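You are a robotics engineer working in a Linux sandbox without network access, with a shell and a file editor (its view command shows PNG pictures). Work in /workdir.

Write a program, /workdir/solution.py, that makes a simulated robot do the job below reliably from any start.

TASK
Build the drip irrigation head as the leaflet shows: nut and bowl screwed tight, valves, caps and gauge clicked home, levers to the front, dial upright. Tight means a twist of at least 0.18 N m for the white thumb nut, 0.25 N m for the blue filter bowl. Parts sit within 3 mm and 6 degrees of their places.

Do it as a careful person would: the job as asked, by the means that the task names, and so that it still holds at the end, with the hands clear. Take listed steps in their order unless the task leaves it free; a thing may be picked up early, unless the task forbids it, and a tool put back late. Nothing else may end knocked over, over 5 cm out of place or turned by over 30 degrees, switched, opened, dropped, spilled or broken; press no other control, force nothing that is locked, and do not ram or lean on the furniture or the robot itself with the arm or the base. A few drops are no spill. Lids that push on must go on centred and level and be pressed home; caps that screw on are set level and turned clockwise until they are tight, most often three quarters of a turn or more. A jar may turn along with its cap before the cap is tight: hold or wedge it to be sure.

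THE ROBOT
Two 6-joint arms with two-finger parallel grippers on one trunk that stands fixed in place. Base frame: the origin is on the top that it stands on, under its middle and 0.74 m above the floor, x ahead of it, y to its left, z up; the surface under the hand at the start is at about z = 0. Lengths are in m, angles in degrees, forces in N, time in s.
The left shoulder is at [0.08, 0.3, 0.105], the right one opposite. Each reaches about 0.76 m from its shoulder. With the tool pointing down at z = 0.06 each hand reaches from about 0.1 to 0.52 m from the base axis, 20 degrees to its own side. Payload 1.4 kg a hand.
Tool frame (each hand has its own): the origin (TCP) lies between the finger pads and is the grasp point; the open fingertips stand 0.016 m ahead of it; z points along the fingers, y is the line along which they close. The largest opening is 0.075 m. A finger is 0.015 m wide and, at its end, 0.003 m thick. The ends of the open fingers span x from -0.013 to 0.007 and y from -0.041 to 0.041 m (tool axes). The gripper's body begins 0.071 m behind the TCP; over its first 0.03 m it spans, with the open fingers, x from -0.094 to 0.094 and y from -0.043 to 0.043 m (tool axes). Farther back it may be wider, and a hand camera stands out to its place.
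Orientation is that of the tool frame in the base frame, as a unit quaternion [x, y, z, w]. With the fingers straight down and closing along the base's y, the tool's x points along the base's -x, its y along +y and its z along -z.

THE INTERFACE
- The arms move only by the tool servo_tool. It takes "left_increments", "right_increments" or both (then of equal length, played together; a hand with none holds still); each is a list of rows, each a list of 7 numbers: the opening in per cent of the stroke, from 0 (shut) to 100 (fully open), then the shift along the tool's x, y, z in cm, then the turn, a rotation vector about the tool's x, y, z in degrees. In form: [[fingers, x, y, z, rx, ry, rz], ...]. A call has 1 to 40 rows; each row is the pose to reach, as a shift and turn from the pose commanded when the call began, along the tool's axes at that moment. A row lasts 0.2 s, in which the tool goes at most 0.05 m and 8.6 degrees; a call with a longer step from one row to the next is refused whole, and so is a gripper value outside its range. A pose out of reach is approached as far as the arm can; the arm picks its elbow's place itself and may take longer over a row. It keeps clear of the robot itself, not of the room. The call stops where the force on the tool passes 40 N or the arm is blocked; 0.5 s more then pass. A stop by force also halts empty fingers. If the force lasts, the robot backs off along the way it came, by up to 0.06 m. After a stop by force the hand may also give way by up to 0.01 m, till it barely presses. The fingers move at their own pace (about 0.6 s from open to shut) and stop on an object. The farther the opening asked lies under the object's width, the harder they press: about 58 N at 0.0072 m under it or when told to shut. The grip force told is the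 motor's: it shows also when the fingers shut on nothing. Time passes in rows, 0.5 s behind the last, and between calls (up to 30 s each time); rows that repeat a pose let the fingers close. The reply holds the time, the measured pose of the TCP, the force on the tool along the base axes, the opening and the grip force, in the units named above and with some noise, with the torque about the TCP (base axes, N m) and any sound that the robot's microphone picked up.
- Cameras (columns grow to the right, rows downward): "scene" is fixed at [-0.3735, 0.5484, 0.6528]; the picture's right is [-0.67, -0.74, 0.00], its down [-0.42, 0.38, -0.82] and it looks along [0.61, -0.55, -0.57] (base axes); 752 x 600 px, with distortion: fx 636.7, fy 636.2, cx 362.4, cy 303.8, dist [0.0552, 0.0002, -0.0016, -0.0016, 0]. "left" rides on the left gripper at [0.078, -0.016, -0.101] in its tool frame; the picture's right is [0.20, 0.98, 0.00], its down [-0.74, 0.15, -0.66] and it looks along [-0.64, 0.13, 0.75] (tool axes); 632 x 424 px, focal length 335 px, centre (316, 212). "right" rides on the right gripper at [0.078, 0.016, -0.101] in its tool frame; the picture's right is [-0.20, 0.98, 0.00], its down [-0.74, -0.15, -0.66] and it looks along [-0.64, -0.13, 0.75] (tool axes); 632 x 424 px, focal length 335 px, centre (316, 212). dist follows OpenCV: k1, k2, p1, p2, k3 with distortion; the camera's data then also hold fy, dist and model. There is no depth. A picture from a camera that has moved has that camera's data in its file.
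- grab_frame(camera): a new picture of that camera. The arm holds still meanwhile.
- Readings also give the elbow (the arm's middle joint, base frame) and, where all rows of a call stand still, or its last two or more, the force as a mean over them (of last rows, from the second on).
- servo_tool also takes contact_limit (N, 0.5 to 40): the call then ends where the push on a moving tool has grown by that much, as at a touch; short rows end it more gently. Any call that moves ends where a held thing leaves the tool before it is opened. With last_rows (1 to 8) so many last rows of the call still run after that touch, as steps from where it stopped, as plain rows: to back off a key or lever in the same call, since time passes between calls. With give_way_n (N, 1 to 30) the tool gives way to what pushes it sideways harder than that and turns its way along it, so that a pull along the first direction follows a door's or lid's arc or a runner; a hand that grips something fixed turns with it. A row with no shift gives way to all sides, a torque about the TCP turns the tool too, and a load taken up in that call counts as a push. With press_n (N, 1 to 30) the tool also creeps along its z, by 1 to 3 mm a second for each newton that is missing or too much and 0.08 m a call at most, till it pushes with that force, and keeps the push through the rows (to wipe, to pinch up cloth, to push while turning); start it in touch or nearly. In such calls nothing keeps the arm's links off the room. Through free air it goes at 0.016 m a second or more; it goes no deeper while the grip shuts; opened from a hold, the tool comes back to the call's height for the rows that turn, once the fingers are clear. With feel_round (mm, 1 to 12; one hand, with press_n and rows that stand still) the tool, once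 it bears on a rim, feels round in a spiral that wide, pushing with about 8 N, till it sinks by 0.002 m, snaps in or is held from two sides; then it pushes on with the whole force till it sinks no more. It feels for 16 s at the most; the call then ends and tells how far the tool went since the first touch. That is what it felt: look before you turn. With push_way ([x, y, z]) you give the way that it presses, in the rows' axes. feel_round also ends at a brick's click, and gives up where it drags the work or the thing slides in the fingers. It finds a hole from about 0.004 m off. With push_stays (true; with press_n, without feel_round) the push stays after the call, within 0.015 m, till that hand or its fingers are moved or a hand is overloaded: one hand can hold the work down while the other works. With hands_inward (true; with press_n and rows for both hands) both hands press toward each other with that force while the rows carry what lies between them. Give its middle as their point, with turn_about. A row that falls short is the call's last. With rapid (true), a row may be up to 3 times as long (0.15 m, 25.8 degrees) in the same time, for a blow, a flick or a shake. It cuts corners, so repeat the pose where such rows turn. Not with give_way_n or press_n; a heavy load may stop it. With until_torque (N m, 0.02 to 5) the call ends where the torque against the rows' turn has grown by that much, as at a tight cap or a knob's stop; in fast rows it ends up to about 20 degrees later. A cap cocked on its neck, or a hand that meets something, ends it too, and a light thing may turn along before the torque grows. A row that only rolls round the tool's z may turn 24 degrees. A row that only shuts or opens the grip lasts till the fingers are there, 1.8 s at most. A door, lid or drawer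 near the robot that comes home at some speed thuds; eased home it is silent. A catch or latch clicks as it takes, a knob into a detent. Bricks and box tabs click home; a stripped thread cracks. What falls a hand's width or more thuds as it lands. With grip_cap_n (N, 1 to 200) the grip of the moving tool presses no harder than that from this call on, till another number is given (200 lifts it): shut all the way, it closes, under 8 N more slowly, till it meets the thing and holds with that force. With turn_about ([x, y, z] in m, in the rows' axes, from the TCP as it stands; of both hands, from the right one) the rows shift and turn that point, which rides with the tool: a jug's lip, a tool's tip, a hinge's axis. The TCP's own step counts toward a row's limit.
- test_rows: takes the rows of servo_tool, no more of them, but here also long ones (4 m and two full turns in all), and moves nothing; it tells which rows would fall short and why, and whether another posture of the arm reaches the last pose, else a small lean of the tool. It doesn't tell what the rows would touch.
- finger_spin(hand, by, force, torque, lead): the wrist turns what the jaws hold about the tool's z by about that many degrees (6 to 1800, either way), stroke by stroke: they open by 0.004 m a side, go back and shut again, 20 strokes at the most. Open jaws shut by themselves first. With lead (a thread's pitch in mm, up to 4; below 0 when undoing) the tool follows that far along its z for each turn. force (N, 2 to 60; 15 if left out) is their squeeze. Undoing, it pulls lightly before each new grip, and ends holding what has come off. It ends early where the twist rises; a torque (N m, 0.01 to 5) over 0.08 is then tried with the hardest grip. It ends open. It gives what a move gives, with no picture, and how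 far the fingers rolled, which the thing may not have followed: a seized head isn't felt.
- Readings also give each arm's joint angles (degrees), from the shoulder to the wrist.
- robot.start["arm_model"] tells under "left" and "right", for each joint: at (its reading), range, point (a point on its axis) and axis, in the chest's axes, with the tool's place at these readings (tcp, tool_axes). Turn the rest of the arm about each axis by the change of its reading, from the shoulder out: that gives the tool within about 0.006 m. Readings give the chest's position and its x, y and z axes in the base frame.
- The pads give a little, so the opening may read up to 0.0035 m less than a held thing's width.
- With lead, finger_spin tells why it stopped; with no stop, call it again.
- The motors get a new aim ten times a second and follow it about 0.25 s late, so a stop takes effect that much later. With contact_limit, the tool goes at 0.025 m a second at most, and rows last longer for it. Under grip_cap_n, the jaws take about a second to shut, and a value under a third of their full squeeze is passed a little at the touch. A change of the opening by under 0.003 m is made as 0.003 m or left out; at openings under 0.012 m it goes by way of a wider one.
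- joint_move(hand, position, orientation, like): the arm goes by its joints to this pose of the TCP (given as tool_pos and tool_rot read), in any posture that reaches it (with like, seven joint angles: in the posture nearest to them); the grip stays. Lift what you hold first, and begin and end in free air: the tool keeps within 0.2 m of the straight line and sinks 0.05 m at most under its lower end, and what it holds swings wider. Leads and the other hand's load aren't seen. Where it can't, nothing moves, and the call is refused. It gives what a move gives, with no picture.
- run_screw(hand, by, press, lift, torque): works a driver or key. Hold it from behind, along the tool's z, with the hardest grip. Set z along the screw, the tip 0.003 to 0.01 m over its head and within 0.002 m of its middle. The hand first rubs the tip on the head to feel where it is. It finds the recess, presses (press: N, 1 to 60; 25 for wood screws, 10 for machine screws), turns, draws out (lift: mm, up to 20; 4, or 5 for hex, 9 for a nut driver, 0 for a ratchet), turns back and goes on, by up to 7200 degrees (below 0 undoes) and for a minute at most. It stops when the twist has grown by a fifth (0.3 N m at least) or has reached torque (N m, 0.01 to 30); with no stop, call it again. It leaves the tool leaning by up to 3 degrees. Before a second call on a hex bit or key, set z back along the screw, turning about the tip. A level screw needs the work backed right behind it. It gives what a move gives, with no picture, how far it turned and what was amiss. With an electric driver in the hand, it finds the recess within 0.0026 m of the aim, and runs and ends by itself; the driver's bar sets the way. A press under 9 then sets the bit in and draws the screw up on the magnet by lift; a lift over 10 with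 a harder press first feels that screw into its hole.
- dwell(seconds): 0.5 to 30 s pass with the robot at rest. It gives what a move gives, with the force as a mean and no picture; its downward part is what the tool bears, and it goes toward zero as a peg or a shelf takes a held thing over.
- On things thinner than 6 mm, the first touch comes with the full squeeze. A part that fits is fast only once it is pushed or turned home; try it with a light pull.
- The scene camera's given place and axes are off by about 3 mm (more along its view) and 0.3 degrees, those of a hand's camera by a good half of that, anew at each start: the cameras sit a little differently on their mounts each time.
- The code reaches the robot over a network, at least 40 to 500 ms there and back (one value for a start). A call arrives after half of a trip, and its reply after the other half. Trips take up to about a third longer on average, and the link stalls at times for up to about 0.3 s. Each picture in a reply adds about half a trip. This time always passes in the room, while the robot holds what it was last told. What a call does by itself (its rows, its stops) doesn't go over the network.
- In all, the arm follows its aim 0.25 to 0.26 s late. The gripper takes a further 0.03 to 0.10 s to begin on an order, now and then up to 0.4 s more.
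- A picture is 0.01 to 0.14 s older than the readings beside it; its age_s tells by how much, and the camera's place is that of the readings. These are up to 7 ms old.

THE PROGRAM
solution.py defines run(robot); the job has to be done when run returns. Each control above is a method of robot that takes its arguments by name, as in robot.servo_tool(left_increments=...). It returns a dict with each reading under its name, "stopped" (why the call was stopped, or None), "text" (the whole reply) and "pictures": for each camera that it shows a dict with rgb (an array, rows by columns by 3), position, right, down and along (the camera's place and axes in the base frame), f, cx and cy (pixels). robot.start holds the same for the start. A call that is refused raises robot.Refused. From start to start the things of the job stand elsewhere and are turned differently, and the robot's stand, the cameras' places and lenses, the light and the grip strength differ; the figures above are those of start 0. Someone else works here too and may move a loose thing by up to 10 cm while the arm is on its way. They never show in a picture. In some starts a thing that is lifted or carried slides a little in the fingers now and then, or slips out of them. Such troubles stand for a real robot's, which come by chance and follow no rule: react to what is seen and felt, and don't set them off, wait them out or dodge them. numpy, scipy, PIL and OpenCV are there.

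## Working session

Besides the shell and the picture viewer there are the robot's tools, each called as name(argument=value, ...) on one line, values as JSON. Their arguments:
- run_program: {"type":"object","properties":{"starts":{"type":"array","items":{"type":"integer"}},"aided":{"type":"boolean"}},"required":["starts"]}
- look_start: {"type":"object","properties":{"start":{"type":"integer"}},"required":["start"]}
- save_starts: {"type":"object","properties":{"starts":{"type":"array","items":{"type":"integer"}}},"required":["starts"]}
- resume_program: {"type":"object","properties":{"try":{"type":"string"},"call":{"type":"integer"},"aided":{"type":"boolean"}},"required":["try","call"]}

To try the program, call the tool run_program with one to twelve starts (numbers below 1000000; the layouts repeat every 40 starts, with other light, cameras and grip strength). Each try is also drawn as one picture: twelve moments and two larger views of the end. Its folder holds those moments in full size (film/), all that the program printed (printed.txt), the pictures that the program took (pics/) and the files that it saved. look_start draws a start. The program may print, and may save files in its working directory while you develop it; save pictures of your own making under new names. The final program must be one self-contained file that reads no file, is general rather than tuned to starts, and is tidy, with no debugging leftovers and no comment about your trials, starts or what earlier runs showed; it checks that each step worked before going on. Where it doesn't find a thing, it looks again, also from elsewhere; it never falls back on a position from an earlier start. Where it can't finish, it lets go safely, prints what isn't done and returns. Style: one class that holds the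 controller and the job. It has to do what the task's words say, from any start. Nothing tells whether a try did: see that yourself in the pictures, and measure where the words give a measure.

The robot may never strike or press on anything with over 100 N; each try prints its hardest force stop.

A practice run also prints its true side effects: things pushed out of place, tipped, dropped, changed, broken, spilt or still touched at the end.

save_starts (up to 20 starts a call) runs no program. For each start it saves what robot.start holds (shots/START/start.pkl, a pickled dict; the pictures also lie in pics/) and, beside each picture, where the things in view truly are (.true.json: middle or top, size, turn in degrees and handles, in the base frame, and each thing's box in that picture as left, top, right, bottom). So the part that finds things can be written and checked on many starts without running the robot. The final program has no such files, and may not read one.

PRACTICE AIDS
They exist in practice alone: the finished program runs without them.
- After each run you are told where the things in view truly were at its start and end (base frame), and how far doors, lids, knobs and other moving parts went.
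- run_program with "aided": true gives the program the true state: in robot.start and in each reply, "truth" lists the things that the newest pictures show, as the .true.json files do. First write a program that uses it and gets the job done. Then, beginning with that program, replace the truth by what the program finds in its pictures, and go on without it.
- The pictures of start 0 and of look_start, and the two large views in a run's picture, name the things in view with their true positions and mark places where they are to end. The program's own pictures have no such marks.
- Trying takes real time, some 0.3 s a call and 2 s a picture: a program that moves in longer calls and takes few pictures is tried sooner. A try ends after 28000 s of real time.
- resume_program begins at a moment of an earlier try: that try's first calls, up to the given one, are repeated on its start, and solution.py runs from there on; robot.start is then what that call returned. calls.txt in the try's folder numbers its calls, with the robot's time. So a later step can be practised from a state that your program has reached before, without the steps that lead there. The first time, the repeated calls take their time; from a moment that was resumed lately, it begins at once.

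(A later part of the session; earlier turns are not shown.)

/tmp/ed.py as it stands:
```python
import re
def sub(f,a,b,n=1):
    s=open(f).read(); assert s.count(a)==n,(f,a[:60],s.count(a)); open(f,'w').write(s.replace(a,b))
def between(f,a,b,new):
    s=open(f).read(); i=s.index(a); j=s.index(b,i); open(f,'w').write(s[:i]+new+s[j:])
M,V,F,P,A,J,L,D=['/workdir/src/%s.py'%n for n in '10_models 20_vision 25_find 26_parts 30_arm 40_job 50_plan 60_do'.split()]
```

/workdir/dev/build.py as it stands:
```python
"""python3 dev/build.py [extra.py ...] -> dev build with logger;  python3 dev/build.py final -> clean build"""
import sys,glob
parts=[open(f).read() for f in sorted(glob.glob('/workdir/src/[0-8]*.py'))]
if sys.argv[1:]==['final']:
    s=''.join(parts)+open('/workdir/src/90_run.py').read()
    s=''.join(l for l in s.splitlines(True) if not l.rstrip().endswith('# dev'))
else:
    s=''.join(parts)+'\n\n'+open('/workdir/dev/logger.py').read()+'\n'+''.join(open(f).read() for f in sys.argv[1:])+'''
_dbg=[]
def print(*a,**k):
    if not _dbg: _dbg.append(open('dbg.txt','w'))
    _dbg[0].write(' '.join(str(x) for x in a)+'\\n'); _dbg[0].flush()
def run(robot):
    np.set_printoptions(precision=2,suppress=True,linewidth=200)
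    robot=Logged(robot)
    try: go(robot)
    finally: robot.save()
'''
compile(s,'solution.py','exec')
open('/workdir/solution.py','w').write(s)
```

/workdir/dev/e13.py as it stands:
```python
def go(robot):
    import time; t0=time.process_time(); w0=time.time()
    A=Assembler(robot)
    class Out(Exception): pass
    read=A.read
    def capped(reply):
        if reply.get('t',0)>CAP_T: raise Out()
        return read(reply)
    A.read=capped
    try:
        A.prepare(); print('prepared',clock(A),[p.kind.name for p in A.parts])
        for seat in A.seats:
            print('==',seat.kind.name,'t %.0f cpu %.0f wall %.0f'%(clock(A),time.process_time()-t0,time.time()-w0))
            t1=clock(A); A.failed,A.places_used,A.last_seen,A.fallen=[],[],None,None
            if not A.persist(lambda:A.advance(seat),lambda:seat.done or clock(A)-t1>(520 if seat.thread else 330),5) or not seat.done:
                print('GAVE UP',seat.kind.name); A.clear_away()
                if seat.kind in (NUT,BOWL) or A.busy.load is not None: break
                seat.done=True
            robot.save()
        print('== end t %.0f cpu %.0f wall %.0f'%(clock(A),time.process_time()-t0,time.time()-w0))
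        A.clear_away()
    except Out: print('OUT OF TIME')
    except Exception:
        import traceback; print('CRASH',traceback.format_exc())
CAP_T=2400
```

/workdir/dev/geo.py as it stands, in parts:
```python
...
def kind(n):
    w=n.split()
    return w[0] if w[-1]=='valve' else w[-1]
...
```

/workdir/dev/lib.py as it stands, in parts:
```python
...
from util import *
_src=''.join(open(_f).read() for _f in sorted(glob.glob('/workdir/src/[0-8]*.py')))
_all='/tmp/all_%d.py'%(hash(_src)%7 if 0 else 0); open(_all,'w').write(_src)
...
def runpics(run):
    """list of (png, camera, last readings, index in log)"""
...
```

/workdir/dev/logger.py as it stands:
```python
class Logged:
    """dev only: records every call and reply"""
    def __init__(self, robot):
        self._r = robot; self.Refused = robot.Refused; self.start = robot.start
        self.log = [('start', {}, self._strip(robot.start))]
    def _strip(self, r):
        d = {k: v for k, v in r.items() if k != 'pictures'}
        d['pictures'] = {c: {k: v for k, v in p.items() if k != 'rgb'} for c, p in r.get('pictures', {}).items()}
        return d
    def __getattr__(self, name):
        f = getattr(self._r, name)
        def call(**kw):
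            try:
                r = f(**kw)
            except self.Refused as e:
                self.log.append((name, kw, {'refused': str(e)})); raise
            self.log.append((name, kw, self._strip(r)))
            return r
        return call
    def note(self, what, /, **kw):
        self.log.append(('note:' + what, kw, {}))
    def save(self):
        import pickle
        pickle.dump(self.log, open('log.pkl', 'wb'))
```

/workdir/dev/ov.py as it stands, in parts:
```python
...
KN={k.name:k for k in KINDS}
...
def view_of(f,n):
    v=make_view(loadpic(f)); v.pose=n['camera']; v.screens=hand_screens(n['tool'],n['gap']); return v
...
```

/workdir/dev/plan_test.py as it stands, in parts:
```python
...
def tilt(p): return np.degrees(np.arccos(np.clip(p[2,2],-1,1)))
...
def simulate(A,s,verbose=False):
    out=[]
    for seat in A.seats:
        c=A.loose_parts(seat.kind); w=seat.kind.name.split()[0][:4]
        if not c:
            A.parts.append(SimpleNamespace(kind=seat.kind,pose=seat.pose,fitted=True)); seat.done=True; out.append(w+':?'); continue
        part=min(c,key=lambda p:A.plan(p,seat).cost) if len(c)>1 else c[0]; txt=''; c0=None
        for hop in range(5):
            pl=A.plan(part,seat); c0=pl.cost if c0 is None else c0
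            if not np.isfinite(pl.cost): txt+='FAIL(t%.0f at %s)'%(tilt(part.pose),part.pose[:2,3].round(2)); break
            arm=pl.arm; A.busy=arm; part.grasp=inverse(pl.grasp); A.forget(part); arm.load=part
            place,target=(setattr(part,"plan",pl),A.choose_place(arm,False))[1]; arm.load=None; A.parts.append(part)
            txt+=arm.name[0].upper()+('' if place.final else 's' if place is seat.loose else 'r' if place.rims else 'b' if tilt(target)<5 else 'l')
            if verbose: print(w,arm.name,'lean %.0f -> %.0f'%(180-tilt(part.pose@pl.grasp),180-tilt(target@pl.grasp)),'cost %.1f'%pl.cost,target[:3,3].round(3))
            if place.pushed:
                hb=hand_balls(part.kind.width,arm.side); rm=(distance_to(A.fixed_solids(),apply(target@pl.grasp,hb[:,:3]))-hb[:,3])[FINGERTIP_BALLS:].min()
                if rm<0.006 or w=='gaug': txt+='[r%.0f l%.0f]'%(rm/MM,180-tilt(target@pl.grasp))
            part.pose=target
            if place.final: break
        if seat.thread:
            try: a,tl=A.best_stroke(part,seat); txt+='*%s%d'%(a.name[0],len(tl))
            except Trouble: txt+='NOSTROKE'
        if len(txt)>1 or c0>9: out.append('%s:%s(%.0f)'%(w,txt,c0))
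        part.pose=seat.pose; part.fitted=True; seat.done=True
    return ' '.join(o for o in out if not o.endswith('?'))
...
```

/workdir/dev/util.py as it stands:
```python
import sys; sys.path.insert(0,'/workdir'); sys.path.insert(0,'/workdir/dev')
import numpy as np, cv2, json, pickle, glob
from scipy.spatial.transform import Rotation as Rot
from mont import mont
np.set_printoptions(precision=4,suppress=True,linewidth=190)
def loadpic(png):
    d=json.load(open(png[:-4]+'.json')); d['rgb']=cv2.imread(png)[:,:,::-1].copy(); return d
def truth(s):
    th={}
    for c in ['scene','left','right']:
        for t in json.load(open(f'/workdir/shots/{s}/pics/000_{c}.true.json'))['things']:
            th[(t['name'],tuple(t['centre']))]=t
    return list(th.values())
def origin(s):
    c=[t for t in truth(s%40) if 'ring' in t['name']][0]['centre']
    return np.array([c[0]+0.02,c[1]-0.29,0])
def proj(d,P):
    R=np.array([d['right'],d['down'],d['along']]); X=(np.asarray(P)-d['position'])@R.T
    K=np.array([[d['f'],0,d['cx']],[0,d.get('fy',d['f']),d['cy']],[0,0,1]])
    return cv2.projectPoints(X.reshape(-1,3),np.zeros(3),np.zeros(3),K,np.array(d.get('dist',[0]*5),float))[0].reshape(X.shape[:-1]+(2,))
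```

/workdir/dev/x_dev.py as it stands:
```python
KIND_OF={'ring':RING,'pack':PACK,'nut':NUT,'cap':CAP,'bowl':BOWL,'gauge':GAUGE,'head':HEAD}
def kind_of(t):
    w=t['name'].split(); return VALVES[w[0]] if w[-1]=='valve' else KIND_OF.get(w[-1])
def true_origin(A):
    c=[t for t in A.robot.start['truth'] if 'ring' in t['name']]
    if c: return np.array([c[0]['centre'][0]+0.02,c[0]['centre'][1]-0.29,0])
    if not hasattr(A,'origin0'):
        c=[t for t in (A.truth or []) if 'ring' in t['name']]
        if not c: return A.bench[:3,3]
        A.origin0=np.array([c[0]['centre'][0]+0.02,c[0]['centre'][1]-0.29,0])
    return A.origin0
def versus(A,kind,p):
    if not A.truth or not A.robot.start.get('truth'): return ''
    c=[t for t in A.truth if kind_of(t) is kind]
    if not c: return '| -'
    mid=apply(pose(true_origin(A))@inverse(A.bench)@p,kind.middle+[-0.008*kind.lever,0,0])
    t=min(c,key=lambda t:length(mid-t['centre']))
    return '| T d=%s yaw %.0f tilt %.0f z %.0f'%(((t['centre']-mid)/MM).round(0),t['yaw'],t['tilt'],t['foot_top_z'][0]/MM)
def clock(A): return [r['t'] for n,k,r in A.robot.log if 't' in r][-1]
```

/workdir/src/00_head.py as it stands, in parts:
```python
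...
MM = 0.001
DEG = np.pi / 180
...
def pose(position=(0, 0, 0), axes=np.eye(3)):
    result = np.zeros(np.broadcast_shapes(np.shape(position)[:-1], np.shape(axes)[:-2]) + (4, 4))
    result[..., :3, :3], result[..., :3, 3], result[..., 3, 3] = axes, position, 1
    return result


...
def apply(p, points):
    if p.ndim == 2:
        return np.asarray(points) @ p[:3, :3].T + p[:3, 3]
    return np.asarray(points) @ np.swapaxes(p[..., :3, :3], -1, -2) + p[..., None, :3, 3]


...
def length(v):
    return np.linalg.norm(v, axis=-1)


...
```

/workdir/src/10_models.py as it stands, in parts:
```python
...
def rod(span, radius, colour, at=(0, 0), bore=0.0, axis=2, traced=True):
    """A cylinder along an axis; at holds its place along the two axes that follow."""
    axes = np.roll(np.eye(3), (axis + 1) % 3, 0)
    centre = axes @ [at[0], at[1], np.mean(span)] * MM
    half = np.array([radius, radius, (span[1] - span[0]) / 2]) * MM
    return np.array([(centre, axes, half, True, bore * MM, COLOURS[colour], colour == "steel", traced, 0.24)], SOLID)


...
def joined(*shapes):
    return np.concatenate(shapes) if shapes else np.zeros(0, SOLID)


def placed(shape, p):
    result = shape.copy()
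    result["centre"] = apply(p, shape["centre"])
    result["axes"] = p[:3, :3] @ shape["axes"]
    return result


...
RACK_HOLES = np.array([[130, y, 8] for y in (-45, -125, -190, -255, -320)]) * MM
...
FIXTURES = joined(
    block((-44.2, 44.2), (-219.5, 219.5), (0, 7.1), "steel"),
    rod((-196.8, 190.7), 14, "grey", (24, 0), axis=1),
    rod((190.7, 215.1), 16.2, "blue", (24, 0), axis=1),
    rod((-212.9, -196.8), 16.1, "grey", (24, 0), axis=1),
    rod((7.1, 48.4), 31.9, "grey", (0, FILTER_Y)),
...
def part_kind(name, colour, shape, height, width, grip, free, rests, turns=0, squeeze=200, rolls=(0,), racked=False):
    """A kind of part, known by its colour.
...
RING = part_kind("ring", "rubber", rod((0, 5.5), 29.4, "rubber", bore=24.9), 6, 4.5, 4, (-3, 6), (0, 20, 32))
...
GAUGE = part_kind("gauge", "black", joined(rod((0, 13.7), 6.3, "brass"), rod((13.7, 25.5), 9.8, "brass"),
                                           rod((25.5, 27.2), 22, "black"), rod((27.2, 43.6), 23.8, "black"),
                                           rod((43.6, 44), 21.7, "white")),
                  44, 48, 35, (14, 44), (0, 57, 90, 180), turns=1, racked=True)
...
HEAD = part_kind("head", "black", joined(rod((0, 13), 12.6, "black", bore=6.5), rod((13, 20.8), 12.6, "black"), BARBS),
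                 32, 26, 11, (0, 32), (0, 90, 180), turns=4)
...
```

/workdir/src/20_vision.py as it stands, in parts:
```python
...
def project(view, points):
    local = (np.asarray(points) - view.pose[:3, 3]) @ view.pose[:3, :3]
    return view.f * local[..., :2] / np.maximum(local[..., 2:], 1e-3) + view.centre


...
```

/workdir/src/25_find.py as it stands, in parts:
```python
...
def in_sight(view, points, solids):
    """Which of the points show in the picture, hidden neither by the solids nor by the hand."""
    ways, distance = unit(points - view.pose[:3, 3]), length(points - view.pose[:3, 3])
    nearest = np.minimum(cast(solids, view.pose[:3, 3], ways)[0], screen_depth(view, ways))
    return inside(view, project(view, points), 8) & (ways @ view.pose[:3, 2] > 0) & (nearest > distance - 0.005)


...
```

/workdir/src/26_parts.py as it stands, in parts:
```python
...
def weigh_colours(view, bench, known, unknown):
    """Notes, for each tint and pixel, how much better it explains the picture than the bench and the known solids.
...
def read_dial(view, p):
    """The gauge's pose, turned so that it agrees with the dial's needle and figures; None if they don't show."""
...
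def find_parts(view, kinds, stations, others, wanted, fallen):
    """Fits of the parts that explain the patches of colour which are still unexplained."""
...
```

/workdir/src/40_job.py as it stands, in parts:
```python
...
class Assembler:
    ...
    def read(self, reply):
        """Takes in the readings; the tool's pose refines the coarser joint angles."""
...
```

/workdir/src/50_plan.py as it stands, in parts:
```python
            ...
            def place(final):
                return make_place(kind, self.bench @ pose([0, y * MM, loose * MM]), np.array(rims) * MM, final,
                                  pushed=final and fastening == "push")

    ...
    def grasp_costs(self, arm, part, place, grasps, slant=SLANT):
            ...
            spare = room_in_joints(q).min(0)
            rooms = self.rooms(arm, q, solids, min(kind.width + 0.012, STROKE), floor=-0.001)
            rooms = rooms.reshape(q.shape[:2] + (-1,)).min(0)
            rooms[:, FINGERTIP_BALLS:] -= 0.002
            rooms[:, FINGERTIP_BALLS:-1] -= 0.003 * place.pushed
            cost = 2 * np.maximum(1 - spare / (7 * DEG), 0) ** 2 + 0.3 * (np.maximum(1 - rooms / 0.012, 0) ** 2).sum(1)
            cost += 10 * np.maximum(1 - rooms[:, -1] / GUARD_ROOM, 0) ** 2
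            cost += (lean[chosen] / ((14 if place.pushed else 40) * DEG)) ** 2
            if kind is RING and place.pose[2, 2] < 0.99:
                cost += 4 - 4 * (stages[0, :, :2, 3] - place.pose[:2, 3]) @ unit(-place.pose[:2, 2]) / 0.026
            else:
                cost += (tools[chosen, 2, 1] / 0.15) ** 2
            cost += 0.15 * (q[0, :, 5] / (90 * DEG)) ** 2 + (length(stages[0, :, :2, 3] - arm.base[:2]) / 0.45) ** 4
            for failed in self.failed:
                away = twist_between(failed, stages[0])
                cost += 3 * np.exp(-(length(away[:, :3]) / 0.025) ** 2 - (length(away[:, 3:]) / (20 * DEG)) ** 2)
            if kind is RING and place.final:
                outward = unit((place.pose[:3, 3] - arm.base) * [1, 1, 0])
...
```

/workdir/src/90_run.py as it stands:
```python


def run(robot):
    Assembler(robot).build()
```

```bash
cd /workdir/dev && python3 - <<'E'
s=open('plan_test.py').read()
s=s.replace("""            if place.pushed:
""","""            if place.rims and not place.final: txt+='%.0f'%(180-tilt(target@pl.grasp))
            if place.pushed:
""")
open('plan_test.py','w').write(s)
E
export OMP_NUM_THREADS=1; sed -i 's/^if __name__.*/if __name__=="__main__":/' plan_test.py
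(python3 plan_test.py 2 4 10 15 17 > /tmp/o1.txt &); python3 plan_test.py 18 19 24 27 39 > /tmp/o2.txt; sleep 15; cat /tmp/o1.txt /tmp/o2.txt | sed -E 's/ (nut|bowl|head):[^ ]*//g'
cd .. && python3 - <<'E'
exec(open('/tmp/ed.py').read())
sub(L,"""            if kind is RING and place.pose[2, 2] < 0.99:
""","""            cost += bool(place.rims) * np.maximum(lean[chosen] / (5 * DEG) - 9, 0) ** 2
            if kind is RING and place.pose[2, 2] < 0.99:
""")
E
cd dev; (python3 plan_test.py 2 4 10 15 17 > /tmp/o1.txt &); python3 plan_test.py 18 19 24 27 39 > /tmp/o2.txt; sleep 15; cat /tmp/o1.txt /tmp/o2.txt | sed -E 's/ (nut|bowl|head):[^ ]*//g'
```

```text
2 16 gaug:L[r10 l15](13) 20s
4 16 gaug:RlL[r14 l15](10) 9s
10 16 gaug:RlRr50R[r21 l0](20) 18s
15 16 gaug:Lr30L[r21 l0](8) 14s
18 16 gaug:Lr30L[r21 l0](7) 16s
19 15 gaug:L[r11 l15](4) yell:RlLr45L(19) 10s
24 16 gaug:Lr50L[r25 l5](12) 15s
27 16 gaug:L[r21 l0](1) gree:RlRr55R(18) 8s
39 16 gaug:L[r21 l0](2) 10s
2 16 gaug:L[r10 l15](13) 23s
4 16 gaug:RlL[r14 l15](10) 9s
10 16 gaug:RlRr45R[r21 l0](20) 17s
15 16 gaug:Lr30L[r21 l0](8) 14s
17 16 gaug:RlLr40L[r20 l10](19) 24s
18 16 gaug:Lr30L[r21 l0](7) 19s
19 15 gaug:L[r11 l15](4) yell:RlLr45L(19) 10s
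24 16 gaug:Lr50L[r25 l5](13) 14s
27 16 gaug:L[r21 l0](1) gree:RlRr45R(18) 8s
39 16 gaug:L[r21 l0](2) 10s
```

```bash
cd /workdir/dev && export OMP_NUM_THREADS=1 && sed -i "s#sorted(glob.glob('/workdir/src/\[0-8\]\*.py'))#sorted(glob.glob('/workdir/%s/[0-8]*.py'%os.environ.get('SRC','src')))#; s#_all='/tmp/all_%d.py'%(hash(_src)%7 if 0 else 0)#_all='/tmp/all_%s.py'%os.environ.get('SRC','0')#" lib.py && grep -n "SRC" lib.py | cut -c1-150; (SRC=src_bak_040 timeout 560 python3 det.py > /tmp/det_old.txt 2>&1 &); timeout 560 python3 det.py > /tmp/det_new.txt 2>&1; sleep 8; for f in old new; do echo == $f; grep -i gauge /tmp/det_$f.txt | cut -c1-170; grep "'ok'" /tmp/det_$f.txt; done
```

```text
4:_src=''.join(open(_f).read() for _f in sorted(glob.glob('/workdir/%s/[0-8]*.py'%os.environ.get('SRC','src'))))
5:_all='/tmp/all_%s.py'%os.environ.get('SRC','0'); open(_all,'w').write(_src)
== old
== new
```

```bash
cd /workdir/dev && tail -5 /tmp/det_old.txt; tail -12 det.py; grep -n "^def find_parts" -A12 ../src/26_parts.py
```

```text
           ~~~~~~~~~~~~~~^^^^^^^^
    raise DTypePromotionError(
            f"field names `{dt1.names}` and `{dt2.names}` mismatch.")
numpy.exceptions.DTypePromotionError: field names `('centre', 'axes', 'half', 'round', 'bore', 'colour', 'shiny', 'traced', 'top_light')` and `('centre', 'axes', 'half', 'round', 'bore', 'colour', 'shiny', 'traced')` mismatch.
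                used.add(i); ang=np.degrees(angle_between(f.pose[:3,2],P[i][:3,2]))
                if abs(tilt(f.pose)-T[i]['tilt'])>15: tot['pose']+=1; print('POSE',desc,'true',T[i]['tilt'])
                else: tot['ok']+=1; errs.append((f.kind.name,T[i]['tilt'],d[i]/MM,ang,f.score,f.cover,f.quality))
            for i,(t,p) in enumerate(zip(T,P)):
                k=kind_of(t); o=silhouette(v,placed(k.shape,p),joined(placed(FIXTURES,b),v.robot,v.n['leaflet']))
                dist=length(p[:3,3]-v.pose[:3,3])
                if i not in used and o.share>0.7 and o.whole>0.9 and dist<0.5:
                    near=[(f.kind.name,round(f.score,2),round(f.cover,2),round(f.outline.share,2)) for f,_ in v.tried if length(f.pose[:3,3]-p[:3,3])<0.04]
                    tot['miss']+=1; print('MISS',run,v.no,k.name,project(v,apply(p,k.middle)).round(),'dist %.2f'%dist,near)
    print(tot,'%.1f s a view'%((time.time()-t0)/nv))
    for key in sorted({(e[0].split()[-1],round(e[1],-1)) for e in errs}):
        E=np.array([e[2:] for e in errs if (e[0].split()[-1],round(e[1],-1))==key]); print(key,len(E),'pos',np.percentile(E[:,0],[50,95]).round(1),'axis',np.percentile(E[:,1],[50,95]).round(0),'score',np.percentile(E[:,2],[5,50]).round(2),'cover',np.percentile(E[:,3],[5,50]).round(2))
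258:def find_parts(view, kinds, stations, others, wanted, fallen):
259-    """Fits of the parts that explain the patches of colour which are still unexplained."""
260-    found = []
261-    for tint in dict.fromkeys(tint_of(COLOURS[kind.colour]) for kind in kinds):
262-        rivals = [kind for kind in kinds if tint_of(COLOURS[kind.colour]) == tint]
263-        tried = np.zeros(view.unexplained.shape, bool)
264-        for _ in range(14):
265-            patches = np.uint8((view.gains[tint] > 0.6) & (view.misfits[tint] < 4) & view.unexplained & ~tried)
266-            patches = cv2.morphologyEx(patches, cv2.MORPH_OPEN, np.ones((2, 2)))
267-            _, labels, stats, centres = cv2.connectedComponentsWithStats(patches)
268-            spots = on_plane(view, centres, 0.015)
269-            areas = stats[:, 4] * (length(spots - view.pose[:3, 3]) / view.f) ** 2
270-            areas[0] = 0
```

```bash
cd /workdir/dev && export OMP_NUM_THREADS=1 && cat > gdet.py <<'E'
from data import *
import re,collections
tot=collections.Counter(); E=[]; rng=np.random.default_rng(0)
def tilt(p): return np.degrees(np.arccos(np.clip(p[2,2],-1,1)))
for run in sorted(glob.glob('/workdir/runs/03[1246]_start*')+glob.glob('/workdir/runs/043_start*')):
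    s=int(run.split('start')[1]); pics,L=runpics(run); C=[]
    for f,c,r,i in pics:
        n=[x for x in L[i+1:i+3] if x[0]=='note:look']
        if not n or n[0][1]['load'] or not n[0][1]['anchored']: continue
        n=n[0][1]; g=[t for t in L[i][2].get('truth') or [] if 'gauge' in t['name'] and t['centre'][2]<0.05]
        if g and length(np.array(g[0]['centre'])-n['camera'][:3,3])<0.45: C.append((f,n,g[0]))
    racked=C and C[0][2]['tilt']<5
    for k in rng.permutation(len(C))[:2 if racked else 8]:
        f,n,t=C[k]; v=view_of(f,n); b=n['bench']; v.robot=n['robot']; v.anchored=True; v.tried=[]; M=b@pose(-origin(s%40)); mid=apply(M,np.array(t['centre']))
        known=joined(placed(FIXTURES,b),*[placed(KN[k].shape,P) for k,P,ft in n['parts'] if ft]); unk=joined(v.robot,n['leaflet'])
        px=project(v,mid[None])[0]
        if not (30<px[0]<600 and 30<px[1]<394) or not in_sight(v,mid[None],unk)[0]: continue
        weigh_colours(v,b,known,unk)
        F=find_parts(v,[GAUGE,HEAD],lambda kind:[b@pose(h) for h in RACK_HOLES] if kind.racked else [],joined(known,unk),lambda p:length((p-mid)[:2])<0.11,None)
        F=[x for x in F if length(apply(x.pose,x.kind.middle)-mid)<0.025]; key=round(t['tilt'],-1)
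        if not F: tot[key,'miss']+=1
        elif F[0].kind is not GAUGE: tot[key,'kind']+=1
        elif abs(tilt(F[0].pose)-t['tilt'])>15: tot[key,'pose']+=1
        else: tot[key,'ok']+=1; E.append((key,length(apply(F[0].pose,GAUGE.middle)-mid)/MM,F[0].score,F[0].quality,read_dial(v,F[0].pose) is not None))
print(sorted(tot.items())); E=np.array(E)
for k in np.unique(E[:,0]): print(k,E[E[:,0]==k,1:].mean(0).round(2))
E
(SRC=src_bak_040 timeout 560 python3 gdet.py > /tmp/det_old.txt 2>&1 &); timeout 560 python3 gdet.py > /tmp/det_new.txt 2>&1; sleep 15; tail -8 /tmp/det_old.txt /tmp/det_new.txt
```

```text
tail: option used in invalid context -- 8
```

```bash
cat /tmp/det_old.txt /tmp/det_new.txt | cut -c1-400
```

```text
[((0, 'miss'), 2), ((0, 'ok'), 20), ((60, 'miss'), 3), ((60, 'ok'), 27), ((70, 'miss'), 1), ((70, 'ok'), 6), ((90, 'miss'), 1), ((90, 'ok'), 5), ((180, 'miss'), 1), ((180, 'ok'), 6)]
0.0 [0.66 0.77 2.28 0.95]
60.0 [1.18 0.68 1.79 0.37]
70.0 [3.51 0.63 1.84 0.67]
90.0 [1.08 0.74 2.49 0.2 ]
180.0 [1.23 0.71 1.73 0.  ]
[((0, 'miss'), 2), ((0, 'ok'), 20), ((60, 'miss'), 2), ((60, 'ok'), 28), ((70, 'miss'), 2), ((70, 'ok'), 5), ((90, 'miss'), 1), ((90, 'ok'), 5), ((180, 'miss'), 1), ((180, 'ok'), 6)]
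0.0 [1.54 0.76 2.24 0.95]
60.0 [1.48 0.67 1.74 0.36]
70.0 [3.39 0.65 1.96 0.6 ]
90.0 [0.9  0.77 2.61 0.2 ]
180.0 [0.95 0.68 1.68 0.  ]
```

```bash
cd /workdir/dev && export OMP_NUM_THREADS=1 && cat >> gdet.py <<'E'
for k in (0,60): print(k,np.sort(E[E[:,0]==k,1]).round(1))
E
(SRC=src_bak_040 timeout 560 python3 gdet.py > /tmp/det_old.txt 2>&1 &); timeout 560 python3 gdet.py > /tmp/det_new.txt 2>&1; sleep 8; grep -hA1 "^0 \|^60 " /tmp/det_old.txt /tmp/det_new.txt | cut -c1-400; sed -n '/^def judge/,/^def read_turn/p' ../src/26_parts.py | head -60
```

```text
0 [0.2 0.2 0.3 0.3 0.3 0.3 0.3 0.4 0.4 0.5 0.5 0.5 0.5 0.5 0.7 0.7 1.1 1.1 1.7 2.6]
60 [0.4 0.5 0.6 0.6 0.7 0.7 0.7 0.7 0.8 0.8 0.9 0.9 1.  1.  1.1 1.3 1.4 1.4 1.5 1.6 1.6 1.7 1.7 1.7 1.8 1.8 3.1]
--
0 [ 0.3  0.4  0.4  0.4  0.4  0.7  0.7  0.7  0.7  0.7  0.8  0.8  0.9  0.9  1.1  1.1  1.1  1.7  2.3 14.5]
60 [0.3 0.4 0.5 0.6 0.7 0.9 0.9 0.9 1.  1.  1.  1.1 1.1 1.1 1.2 1.3 1.5 1.5 1.5 1.5 1.8 1.8 1.8 1.9 2.  2.3 3.1 7. ]
def judge(view, kind, guess, others):
    """Fits a resting part near the guess, and tells how well its edges and its colours bear that out."""
    fit = fit_model(view, kind.shape, guess, resting_doubt(kind, guess, 4 * MM), others, 0, (4, 2.5, 2))
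    fit.kind, fit.outline = kind, silhouette(view, placed(kind.shape, fit.pose), others, 40)
    fit.gain = gain_of(view, fit.outline)[0]
    fit.cover = fit.gain / (fit.outline.area * max((fit.outline.tints != PLAIN).sum(), 1))
    fit.merit = fit.gain * (0.25 + fit.score)
    if kind is CAP or kind is HEAD:
        fit.merit *= (1 - 0.35 * wrong_end(view, kind, fit.pose)) * (0.9 if fit.pose[2, 2] < -0.5 else 1)
    if kind is not RING and propped(kind, fit.pose):
        fit.merit *= 0.8
    fit.quality = fit.score * fit.outline.share ** 2 / length(fit.pose[:3, 3] - view.pose[:3, 3])
    return fit


def find_ring(view, guesses, others):
    """The best fit of the ring near any of the guesses."""
    doubt = spread(np.array([1.2, 1.2, 2]) * MM, np.array([4, 4, 0.01]) * DEG)
    rough = [fit_model(view, RING.shape, guess, doubt, others, 0, (4,)) for guess in guesses]
    rough.sort(key=lambda fit: -fit.score)
    return best_fit(fit_model(view, RING.shape, fit.pose, doubt, others, 0, (3, 2, 2)) for fit in rough[:6])


def guesses_at(view, kind, pixel, size, stations, others, tops):
    """The likeliest poses of a part that shows at that pixel: at its stations, or resting at the heights tops."""
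    trials = []
    scale = view.f / length(on_plane(view, pixel, 0.015) - view.pose[:3, 3])
    reach = 0.3 * max(kind.height, kind.width) * scale + 0.25 * size
    shifts = lattice(*[np.linspace(-reach, reach, 15)] * 2)
    spins = np.arange(0, 360 / kind.turns, 20) * DEG if kind.turns and kind is not GAUGE else np.zeros(1)
    for rest, top in product(kind.rests, tops):
        height = apply(rest, kind.middle)[2]
        found = []
        for yaw in spins if abs(rest[2, 2]) > 0.95 else np.arange(0, 360, 20) * DEG:
            p = pose(on_plane(view, pixel, top + height) - height * Z, about(2, yaw)) @ rest
            gains = gain_of(view, silhouette(view, placed(kind.shape, p), others[:0], 20), shifts)
            best = on_plane(view, pixel + shifts[gains.argmax()], top + height)
            room, room_below = distance_to(others, best - np.outer([0, height + MM], Z))
            if (kind is RING or room > 0) and (top == 0 or room_below < 0.004):
                found.append((gains.max(), pose(best - height * Z, about(2, yaw)) @ rest))
        trials += sorted(found, key=lambda trial: -trial[0])[:1 if abs(rest[2, 2]) > 0.95 else 3]
    shifts *= (3 if kind.racked or kind is RING else 0.009 * scale) / reach
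    for station in stations:
        middle = apply(station, kind.middle)
        if length(project(view, middle) - pixel) < kind.height * scale + size:
            found = station @ pose(axes=about(2, spins))
            gains = np.array([gain_of(view, silhouette(view, placed(kind.shape, p), others), shifts) for p in found])
            spin, shift = np.unravel_index((gains * (1 - 0.002 * length(shifts))).argmax(), gains.shape)
            best = on_plane(view, project(view, middle) + shifts[shift], middle[2])
            trials.append((1.15 * gains[spin, shift], shifted(found[spin], best - middle)))
    return trials


def mark_explained(view, shape):
    """Takes the pixels that a part shows at out of the further search."""
    outline = silhouette(view, shape, shape[:0], 60)
    mask = np.zeros(view.unexplained.shape, np.uint8)
    for x, y in np.rint(outline.pixels).astype(int):
        cv2.circle(mask, (x, y), 2 + int(np.sqrt(outline.area)), 1, -1)
    view.unexplained &= mask == 0
```

```bash
cd /workdir && python3 - <<'E'
exec(open('/tmp/ed.py').read())
between(M,'GAUGE = part_kind(','BARBS = ','''GAUGE = part_kind("gauge", "black", joined(rod((0, 13.7), 6.3, "brass"), rod((13.7, 25.5), 9.8, "brass"),
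                                           rod((25.5, 27.2), 22, "black"), rod((27.2, 43.4), 23.6, "black"),
                                           rod((43.4, 43.8), 21.7, "white")),
                  44, 48, 35, (14, 44), (0, 57, 90, 180), turns=1, racked=True)
''')
E
cd dev; export OMP_NUM_THREADS=1; sed -i "s/^if name=='gauge'.*//" gslid.py; (python3 gslid.py gauge > /tmp/o1.txt 2>&1 &); python3 gdet.py; sleep 5; cat /tmp/o1.txt
```

```text
[((0, 'miss'), 2), ((0, 'ok'), 20), ((60, 'miss'), 2), ((60, 'ok'), 28), ((70, 'miss'), 2), ((70, 'ok'), 5), ((90, 'miss'), 1), ((90, 'ok'), 5), ((180, 'miss'), 1), ((180, 'ok'), 6)]
0.0 [0.67 0.77 2.28 0.95]
60.0 [1.42 0.68 1.77 0.36]
70.0 [3.39 0.67 1.98 0.8 ]
90.0 [1.05 0.78 2.66 0.2 ]
180.0 [0.89 0.71 1.75 0.  ]
0 [0.2 0.2 0.2 0.3 0.3 0.3 0.3 0.4 0.5 0.5 0.5 0.5 0.5 0.5 0.7 0.7 1.1 1.1 1.8 2.6]
60 [0.4 0.5 0.5 0.6 0.6 0.6 0.7 0.7 0.8 0.8 0.8 0.9 0.9 1.  1.1 1.3 1.4 1.5 1.6 1.7 1.8 1.8 1.8 1.8 1.9 1.9 3.  7.2]
gauge now 246 score 0.801 0.800 err guess/fit/slid [1.11 0.83 0.87] slid err>4: 1
    false [   0.52    0.57    1.6     0.97    4.68    3.07  337.   1040.2 ]
    false [  0.58   0.59   1.69   0.7    3.91   2.95 337.   981.9 ]
```

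```bash
cd /workdir && sed -i 's/(520 if seat.thread else 330),5)/(900 if seat.thread else 700),16)/; s/^CAP_T=2400/CAP_T=3200/' dev/e13.py && python3 dev/build.py dev/x_dev.py dev/e13.py
```

```text
(no output)
```

run_program(starts=[335,337,490,504,507,499,215,238], aided=true)

```text
start 335: the program ran to its end; ended at 1418 s after 657 calls; force stops 0; side effects: none; picture: runs/044_start335/film.png
truly, at the start (base frame, m): red sealing ring middle [0.25, 0.52, 0.015], turned -90.0 degrees; orange filter pack middle [0.489, 0.688, 0.007], turned -79.0 degrees; orange filter pack middle [0.162, 0.281, 0.007], turned 175.0 degrees; orange filter pack middle [0.388, 0.349, 0.007], turned -31.0 degrees; blue filter bowl middle [0.416, 0.541, 0.029], turned -175.0 degrees; small white cap middle [0.345, 0.284, 0.009], turned -96.0 degrees; pressure gauge middle [0.441, 0.216, 0.017], turned 113.0 degrees; red valve middle [0.392, -0.025, 0.042], turned -90.0 degrees; black outlet head middle [0.134, -0.017, 0.013], turned 25.0 degrees; blue valve middle [0.392, 0.105, 0.042], turned -90.0 degrees; black outlet head middle [0.179, -0.108, 0.016], turned -83.0 degrees; yellow valve middle [0.392, -0.09, 0.042], turned -90.0 degrees; black outlet head middle [0.198, -0.028, 0.016], turned -95.0 degrees; green valve middle [0.392, 0.04, 0.042], turned -90.0 degrees; black outlet head middle [0.289, -0.13, 0.013], turned -123.0 degrees; drip manifold middle [0.27, 0.23, 0.07], turned -90.0 degrees
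truly, at the end (base frame, m): red sealing ring middle [0.271, 0.365, 0.053], turned 167.0 degrees; blue filter bowl middle [0.27, 0.365, 0.111], turned -125.0 degrees; small white cap middle [0.27, 0.365, 0.164], turned 9.0 degrees; pressure gauge middle [0.27, 0.28, 0.066], turned -89.0 degrees; red valve middle [0.262, 0.21, 0.078], turned -91.0 degrees; black outlet head middle [0.27, 0.055, 0.117], turned -175.0 degrees; blue valve middle [0.262, 0.158, 0.078], turned -91.0 degrees; black outlet head middle [0.27, 0.158, 0.116], turned -87.0 degrees; yellow valve middle [0.262, 0.106, 0.078], turned -91.0 degrees; black outlet head middle [0.27, 0.21, 0.116], turned -88.0 degrees; green valve middle [0.262, 0.055, 0.078], turned -91.0 degrees; black outlet head middle [0.27, 0.106, 0.116], turned 2.0 degrees; drip manifold middle [0.27, 0.23, 0.07], turned -90.0 degrees

start 337: the program ran to its end; ended at 1714 s after 757 calls; force stops 0; side effects: none; picture: runs/044_start337/film.png
truly, at the start (base frame, m): red sealing ring middle [0.25, 0.32, 0.015], turned -90.0 degrees; orange filter pack middle [0.121, 0.212, 0.007], turned 105.0 degrees; orange filter pack middle [0.337, 0.469, 0.007], turned 73.0 degrees; orange filter pack middle [0.177, 0.032, 0.007], turned 71.0 degrees; orange filter pack middle [0.226, 0.461, 0.007], turned 119.0 degrees; white thumb nut middle [0.382, 0.353, 0.008], turned 56.0 degrees; blue filter bowl middle [0.465, 0.207, 0.029], turned -60.0 degrees; small white cap middle [0.428, 0.099, 0.009], turned -115.0 degrees; pressure gauge middle [0.454, 0.037, 0.022], turned 158.0 degrees; red valve middle [0.392, -0.225, 0.042], turned -90.0 degrees; black outlet head middle [0.252, -0.22, 0.016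], turned -90.0 degrees; blue valve middle [0.392, -0.095, 0.042], turned -90.0 degrees; black outlet head middle [0.295, -0.369, 0.013], turned -117.0 degrees; yellow valve middle [0.392, -0.29, 0.042], turned -90.0 degrees; black outlet head middle [0.229, -0.281, 0.016], turned -111.0 degrees; green valve middle [0.392, -0.16, 0.042], turned -90.0 degrees
truly, at the end (base frame, m): red sealing ring middle [0.269, 0.165, 0.053], turned -80.0 degrees; blue filter bowl middle [0.27, 0.165, 0.111], turned 111.0 degrees; small white cap middle [0.27, 0.165, 0.164], turned -99.0 degrees; pressure gauge middle [0.27, 0.08, 0.066], turned -90.0 degrees; red valve middle [0.262, 0.01, 0.078], turned -90.0 degrees; black outlet head middle [0.27, -0.094, 0.116], turned -88.0 degrees; blue valve middle [0.262, -0.042, 0.078], turned -89.0 degrees; black outlet head middle [0.27, -0.146, 0.116], turned 178.0 degrees; yellow valve middle [0.262, -0.094, 0.078], turned -89.0 degrees; black outlet head middle [0.27, 0.01, 0.116], turned 178.0 degrees; green valve middle [0.262, -0.146, 0.078], turned -89.0 degrees; black outlet head middle [0.27, -0.042, 0.116], turned -2.0 degrees

start 490: the program ran to its end; ended at 1481 s after 712 calls; force stops 1, the hardest at 40 N; side effects: none; picture: runs/044_start490/film.png
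truly, at the start (base frame, m): red sealing ring middle [0.25, 0.12, 0.015], turned -90.0 degrees; orange filter pack middle [0.434, -0.035, 0.007], turned 10.0 degrees; orange filter pack middle [0.124, 0.1, 0.007], turned 125.0 degrees; orange filter pack middle [0.241, 0.3, 0.007], turned 175.0 degrees; white thumb nut middle [0.242, 0.223, 0.008], turned -20.0 degrees; blue filter bowl middle [0.476, 0.143, 0.029], turned 149.0 degrees; pressure gauge middle [0.385, -0.1, 0.022], turned -140.0 degrees; red valve middle [0.392, -0.425, 0.042], turned -90.0 degrees; black outlet head middle [0.24, -0.43, 0.016], turned -108.0 degrees; blue valve middle [0.392, -0.295, 0.042], turned -90.0 degrees; black outlet head middle [0.154, -0.422, 0.013], turned 37.0 degrees; yellow valve middle [0.392, -0.49, 0.042], turned -90.0 degrees; black outlet head middle [0.187, -0.337, 0.016], turned -106.0 degrees; green valve middle [0.392, -0.36, 0.042], turned -90.0 degrees; black outlet head middle [0.245, -0.508, 0.013], turned -76.0 degrees; leaflet middle [0.591, -0.346, 0.133], turned -84.0 degrees
truly, at the end (base frame, m): red sealing ring middle [0.271, -0.035, 0.053], turned -45.0 degrees; blue filter bowl middle [0.27, -0.035, 0.111], turned 54.0 degrees; small white cap middle [0.27, -0.035, 0.164], turned -14.0 degrees; pressure gauge middle [0.27, -0.12, 0.066], turned -90.0 degrees; blue valve middle [0.262, -0.242, 0.078], turned -89.0 degrees; yellow valve middle [0.262, -0.294, 0.078], turned -89.0 degrees; green valve middle [0.262, -0.346, 0.078], turned -89.0 degrees; drip manifold middle [0.27, -0.17, 0.07], turned -90.0 degrees; leaflet middle [0.591, -0.346, 0.133], turned -84.0 degrees

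start 504: the program ran to its end; ended at 1617 s after 727 calls; force stops 0; side effects: none; picture: runs/044_start504/film.png
truly, at the start (base frame, m): red sealing ring middle [0.25, 0.42, 0.015], turned -90.0 degrees; orange filter pack middle [0.48, 0.055, 0.007], turned 168.0 degrees; orange filter pack middle [0.473, 0.153, 0.007], turned 0.0 degrees; orange filter pack middle [0.589, 0.427, 0.007], turned -50.0 degrees; orange filter pack middle [0.331, 0.484, 0.007], turned 25.0 degrees; white thumb nut middle [0.404, 0.461, 0.008], turned 101.0 degrees; blue filter bowl middle [0.458, 0.34, 0.029], turned -115.0 degrees; small white cap middle [0.354, 0.201, 0.009], turned -110.0 degrees; pressure gauge middle [0.359, 0.111, 0.024], turned 100.0 degrees; red valve middle [0.392, -0.125, 0.042], turned -90.0 degrees; black outlet head middle [0.123, -0.096, 0.016], turned -54.0 degrees; blue valve middle [0.392, 0.005, 0.042], turned -90.0 degrees; black outlet head middle [0.179, -0.181, 0.016], turned -123.0 degrees; yellow valve middle [0.392, -0.19, 0.042], turned -90.0 degrees; black outlet head middle [0.316, -0.132, 0.013], turned -132.0 degrees; green valve middle [0.392, -0.06, 0.042], turned -90.0 degrees
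truly, at the end (base frame, m): red sealing ring middle [0.27, 0.265, 0.053], turned 171.0 degrees; blue filter bowl middle [0.27, 0.265, 0.111], turned -159.0 degrees; small white cap middle [0.27, 0.265, 0.164], turned -63.0 degrees; pressure gauge middle [0.27, 0.18, 0.066], turned -89.0 degrees; red valve middle [0.262, 0.11, 0.078], turned -90.0 degrees; black outlet head middle [0.27, 0.11, 0.116], turned 1.0 degrees; blue valve middle [0.262, 0.058, 0.078], turned -89.0 degrees; black outlet head middle [0.27, 0.058, 0.116], turned 179.0 degrees; yellow valve middle [0.262, 0.006, 0.078], turned -89.0 degrees; black outlet head middle [0.269, -0.046, 0.116], turned 178.0 degrees; green valve middle [0.262, -0.046, 0.078], turned -90.0 degrees; black outlet head middle [0.269, 0.006, 0.116], turned -89.0 degrees; drip manifold middle [0.27, 0.13, 0.07], turned -90.0 degrees

start 507: the program ran to its end; ended at 1534 s after 703 calls; force stops 0; side effects: none; picture: runs/044_start507/film.png
truly, at the start (base frame, m): red sealing ring middle [0.25, 0.32, 0.015], turned -90.0 degrees; orange filter pack middle [0.498, -0.054, 0.007], turned 46.0 degrees; orange filter pack middle [0.346, 0.505, 0.007], turned -150.0 degrees; orange filter pack middle [0.197, 0.429, 0.007], turned 113.0 degrees; orange filter pack middle [0.583, 0.396, 0.007], turned 33.0 degrees; white thumb nut middle [0.342, 0.372, 0.008], turned -55.0 degrees; blue filter bowl middle [0.451, 0.306, 0.029], turned -22.0 degrees; small white cap middle [0.402, 0.175, 0.009], turned -109.0 degrees; red valve middle [0.392, -0.225, 0.042], turned -90.0 degrees; black outlet head middle [0.166, -0.14, 0.016], turned -85.0 degrees; blue valve middle [0.392, -0.095,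 0.042], turned -90.0 degrees; black outlet head middle [0.112, -0.184, 0.016], turned -70.0 degrees; yellow valve middle [0.392, -0.29, 0.042], turned -90.0 degrees; black outlet head middle [0.28, -0.247, 0.016], turned -117.0 degrees; green valve middle [0.345, -0.157, 0.01], turned -84.0 degrees; black outlet head middle [0.226, -0.315, 0.016], turned -68.0 degrees
truly, at the end (base frame, m): red sealing ring middle [0.27, 0.165, 0.053], turned -139.0 degrees; blue filter bowl middle [0.27, 0.165, 0.111], turned 66.0 degrees; small white cap middle [0.27, 0.165, 0.164], turned -108.0 degrees; pressure gauge middle [0.27, 0.08, 0.066], turned -89.0 degrees; red valve middle [0.262, 0.01, 0.078], turned -89.0 degrees; black outlet head middle [0.269, -0.147, 0.116], turned 178.0 degrees; blue valve middle [0.262, -0.042, 0.078], turned -90.0 degrees; black outlet head middle [0.269, -0.094, 0.116], turned -89.0 degrees; yellow valve middle [0.262, -0.094, 0.078], turned -87.0 degrees; black outlet head middle [0.27, 0.01, 0.116], turned -93.0 degrees; green valve middle [0.262, -0.146, 0.078], turned -89.0 degrees; black outlet head middle [0.27, -0.042, 0.116], turned -91.0 degrees

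start 499: the program ran to its end; ended at 1323 s after 610 calls; force stops 0; side effects: none; picture: runs/044_start499/film.png
truly, at the start (base frame, m): red sealing ring middle [0.25, 0.52, 0.015], turned -90.0 degrees; orange filter pack middle [0.573, 0.539, 0.007], turned 173.0 degrees; orange filter pack middle [0.149, 0.403, 0.007], turned -118.0 degrees; orange filter pack middle [0.436, 0.336, 0.007], turned -159.0 degrees; orange filter pack middle [0.325, 0.636, 0.007], turned -85.0 degrees; white thumb nut middle [0.376, 0.571, 0.008], turned -64.0 degrees; blue filter bowl middle [0.426, 0.47, 0.056], turned -112.0 degrees; small white cap middle [0.359, 0.287, 0.009], turned 63.0 degrees; pressure gauge middle [0.374, 0.228, 0.017], turned 85.0 degrees; red valve middle [0.392, -0.025, 0.042], turned -90.0 degrees; black outlet head middle [0.099, 0.021, 0.016], turned -104.0 degrees; blue valve middle [0.392, 0.105, 0.042], turned -90.0 degrees; black outlet head middle [0.214, -0.094, 0.013], turned 17.0 degrees; green valve middle [0.392, 0.04, 0.042], turned -90.0 degrees; black outlet head middle [0.251, -0.036, 0.016], turned -101.0 degrees; drip manifold middle [0.27, 0.23, 0.07], turned -90.0 degrees
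truly, at the end (base frame, m): red sealing ring middle [0.271, 0.366, 0.053], turned -175.0 degrees; blue filter bowl middle [0.27, 0.365, 0.111], turned -117.0 degrees; red valve middle [0.262, 0.21, 0.078], turned -91.0 degrees; black outlet head middle [0.27, 0.21, 0.116], turned -86.0 degrees; blue valve middle [0.262, 0.158, 0.078], turned -90.0 degrees; black outlet head middle [0.27, 0.055, 0.116], turned 90.0 degrees; yellow valve middle [0.262, 0.106, 0.078], turned -91.0 degrees; black outlet head middle [0.27, 0.106, 0.116], turned -88.0 degrees; green valve middle [0.262, 0.055, 0.078], turned -91.0 degrees; black outlet head middle [0.27, 0.158, 0.116], turned -86.0 degrees; drip manifold middle [0.27, 0.23, 0.07], turned -90.0 degrees

start 215: the program ran to its end; ended at 1634 s after 699 calls; force stops 0; side effects: none; picture: runs/044_start215/film.png
truly, at the start (base frame, m): red sealing ring middle [0.25, 0.52, 0.015], turned -90.0 degrees; orange filter pack middle [0.489, 0.688, 0.007], turned -79.0 degrees; orange filter pack middle [0.162, 0.281, 0.007], turned 175.0 degrees; orange filter pack middle [0.388, 0.349, 0.007], turned -31.0 degrees; white thumb nut middle [0.31, 0.64, 0.008], turned 107.0 degrees; blue filter bowl middle [0.416, 0.541, 0.029], turned -175.0 degrees; small white cap middle [0.345, 0.284, 0.009], turned -96.0 degrees; pressure gauge middle [0.441, 0.216, 0.017], turned 113.0 degrees; red valve middle [0.392, -0.025, 0.042], turned -90.0 degrees; black outlet head middle [0.134, -0.017, 0.013], turned 25.0 degrees; blue valve middle [0.392, 0.105, 0.042], turned -90.0 degrees; black outlet head middle [0.179, -0.108, 0.016], turned -83.0 degrees; black outlet head middle [0.198, -0.028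, 0.016], turned -95.0 degrees; green valve middle [0.392, 0.04, 0.042], turned -90.0 degrees; black outlet head middle [0.289, -0.13, 0.013], turned -123.0 degrees; drip manifold middle [0.27, 0.23, 0.07], turned -90.0 degrees
truly, at the end (base frame, m): red sealing ring middle [0.271, 0.365, 0.053], turned -172.0 degrees; blue filter bowl middle [0.271, 0.366, 0.111], turned -126.0 degrees; small white cap middle [0.271, 0.366, 0.164], turned 10.0 degrees; pressure gauge middle [0.27, 0.281, 0.066], turned -89.0 degrees; red valve middle [0.262, 0.211, 0.078], turned -91.0 degrees; black outlet head middle [0.27, 0.055, 0.116], turned 90.0 degrees; blue valve middle [0.262, 0.159, 0.078], turned -90.0 degrees; black outlet head middle [0.27, 0.159, 0.116], turned -86.0 degrees; yellow valve middle [0.262, 0.107, 0.078], turned -91.0 degrees; black outlet head middle [0.27, 0.211, 0.116], turned -90.0 degrees; green valve middle [0.262, 0.055, 0.078], turned -91.0 degrees; black outlet head middle [0.27, 0.107, 0.116], turned -1.0 degrees; drip manifold middle [0.27, 0.231, 0.07], turned -90.0 degrees

start 238: the program ran to its end; ended at 1686 s after 767 calls; force stops 0; side effects: none; picture: runs/044_start238/film.png
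truly, at the start (base frame, m): red sealing ring middle [0.25, 0.22, 0.015], turned -90.0 degrees; orange filter pack middle [0.456, 0.0, 0.007], turned 61.0 degrees; orange filter pack middle [0.112, 0.114, 0.007], turned -90.0 degrees; orange filter pack middle [0.259, 0.338, 0.007], turned -165.0 degrees; orange filter pack middle [0.335, 0.434, 0.007], turned -98.0 degrees; white thumb nut middle [0.358, 0.25, 0.008], turned 117.0 degrees; blue filter bowl middle [0.46, 0.139, 0.029], turned 12.0 degrees; small white cap middle [0.357, 0.048, 0.009], turned 19.0 degrees; red valve middle [0.392, -0.325, 0.042], turned -90.0 degrees; black outlet head middle [0.148, -0.284, 0.013], turned 97.0 degrees; blue valve middle [0.392, -0.195, 0.042], turned -90.0 degrees; black outlet head middle [0.189, -0.376, 0.016], turned -117.0 degrees; yellow valve middle [0.392, -0.39, 0.042], turned -90.0 degrees; black outlet head middle [0.221, -0.329, 0.016], turned -85.0 degrees; green valve middle [0.392, -0.26, 0.042], turned -90.0 degrees; black outlet head middle [0.172, -0.434, 0.013], turned -38.0 degrees
truly, at the end (base frame, m): red sealing ring middle [0.27, 0.065, 0.053], turned -96.0 degrees; blue filter bowl middle [0.27, 0.065, 0.111], turned 91.0 degrees; small white cap middle [0.27, 0.065, 0.164], turned 33.0 degrees; pressure gauge middle [0.27, -0.02, 0.066], turned -90.0 degrees; red valve middle [0.262, -0.091, 0.078], turned -89.0 degrees; blue valve middle [0.262, -0.143, 0.078], turned -89.0 degrees; black outlet head middle [0.27, -0.143, 0.116], turned -89.0 degrees; yellow valve middle [0.262, -0.195, 0.078], turned -90.0 degrees; black outlet head middle [0.27, -0.09, 0.116], turned -90.0 degrees; green valve middle [0.262, -0.247, 0.078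], turned -90.0 degrees
```

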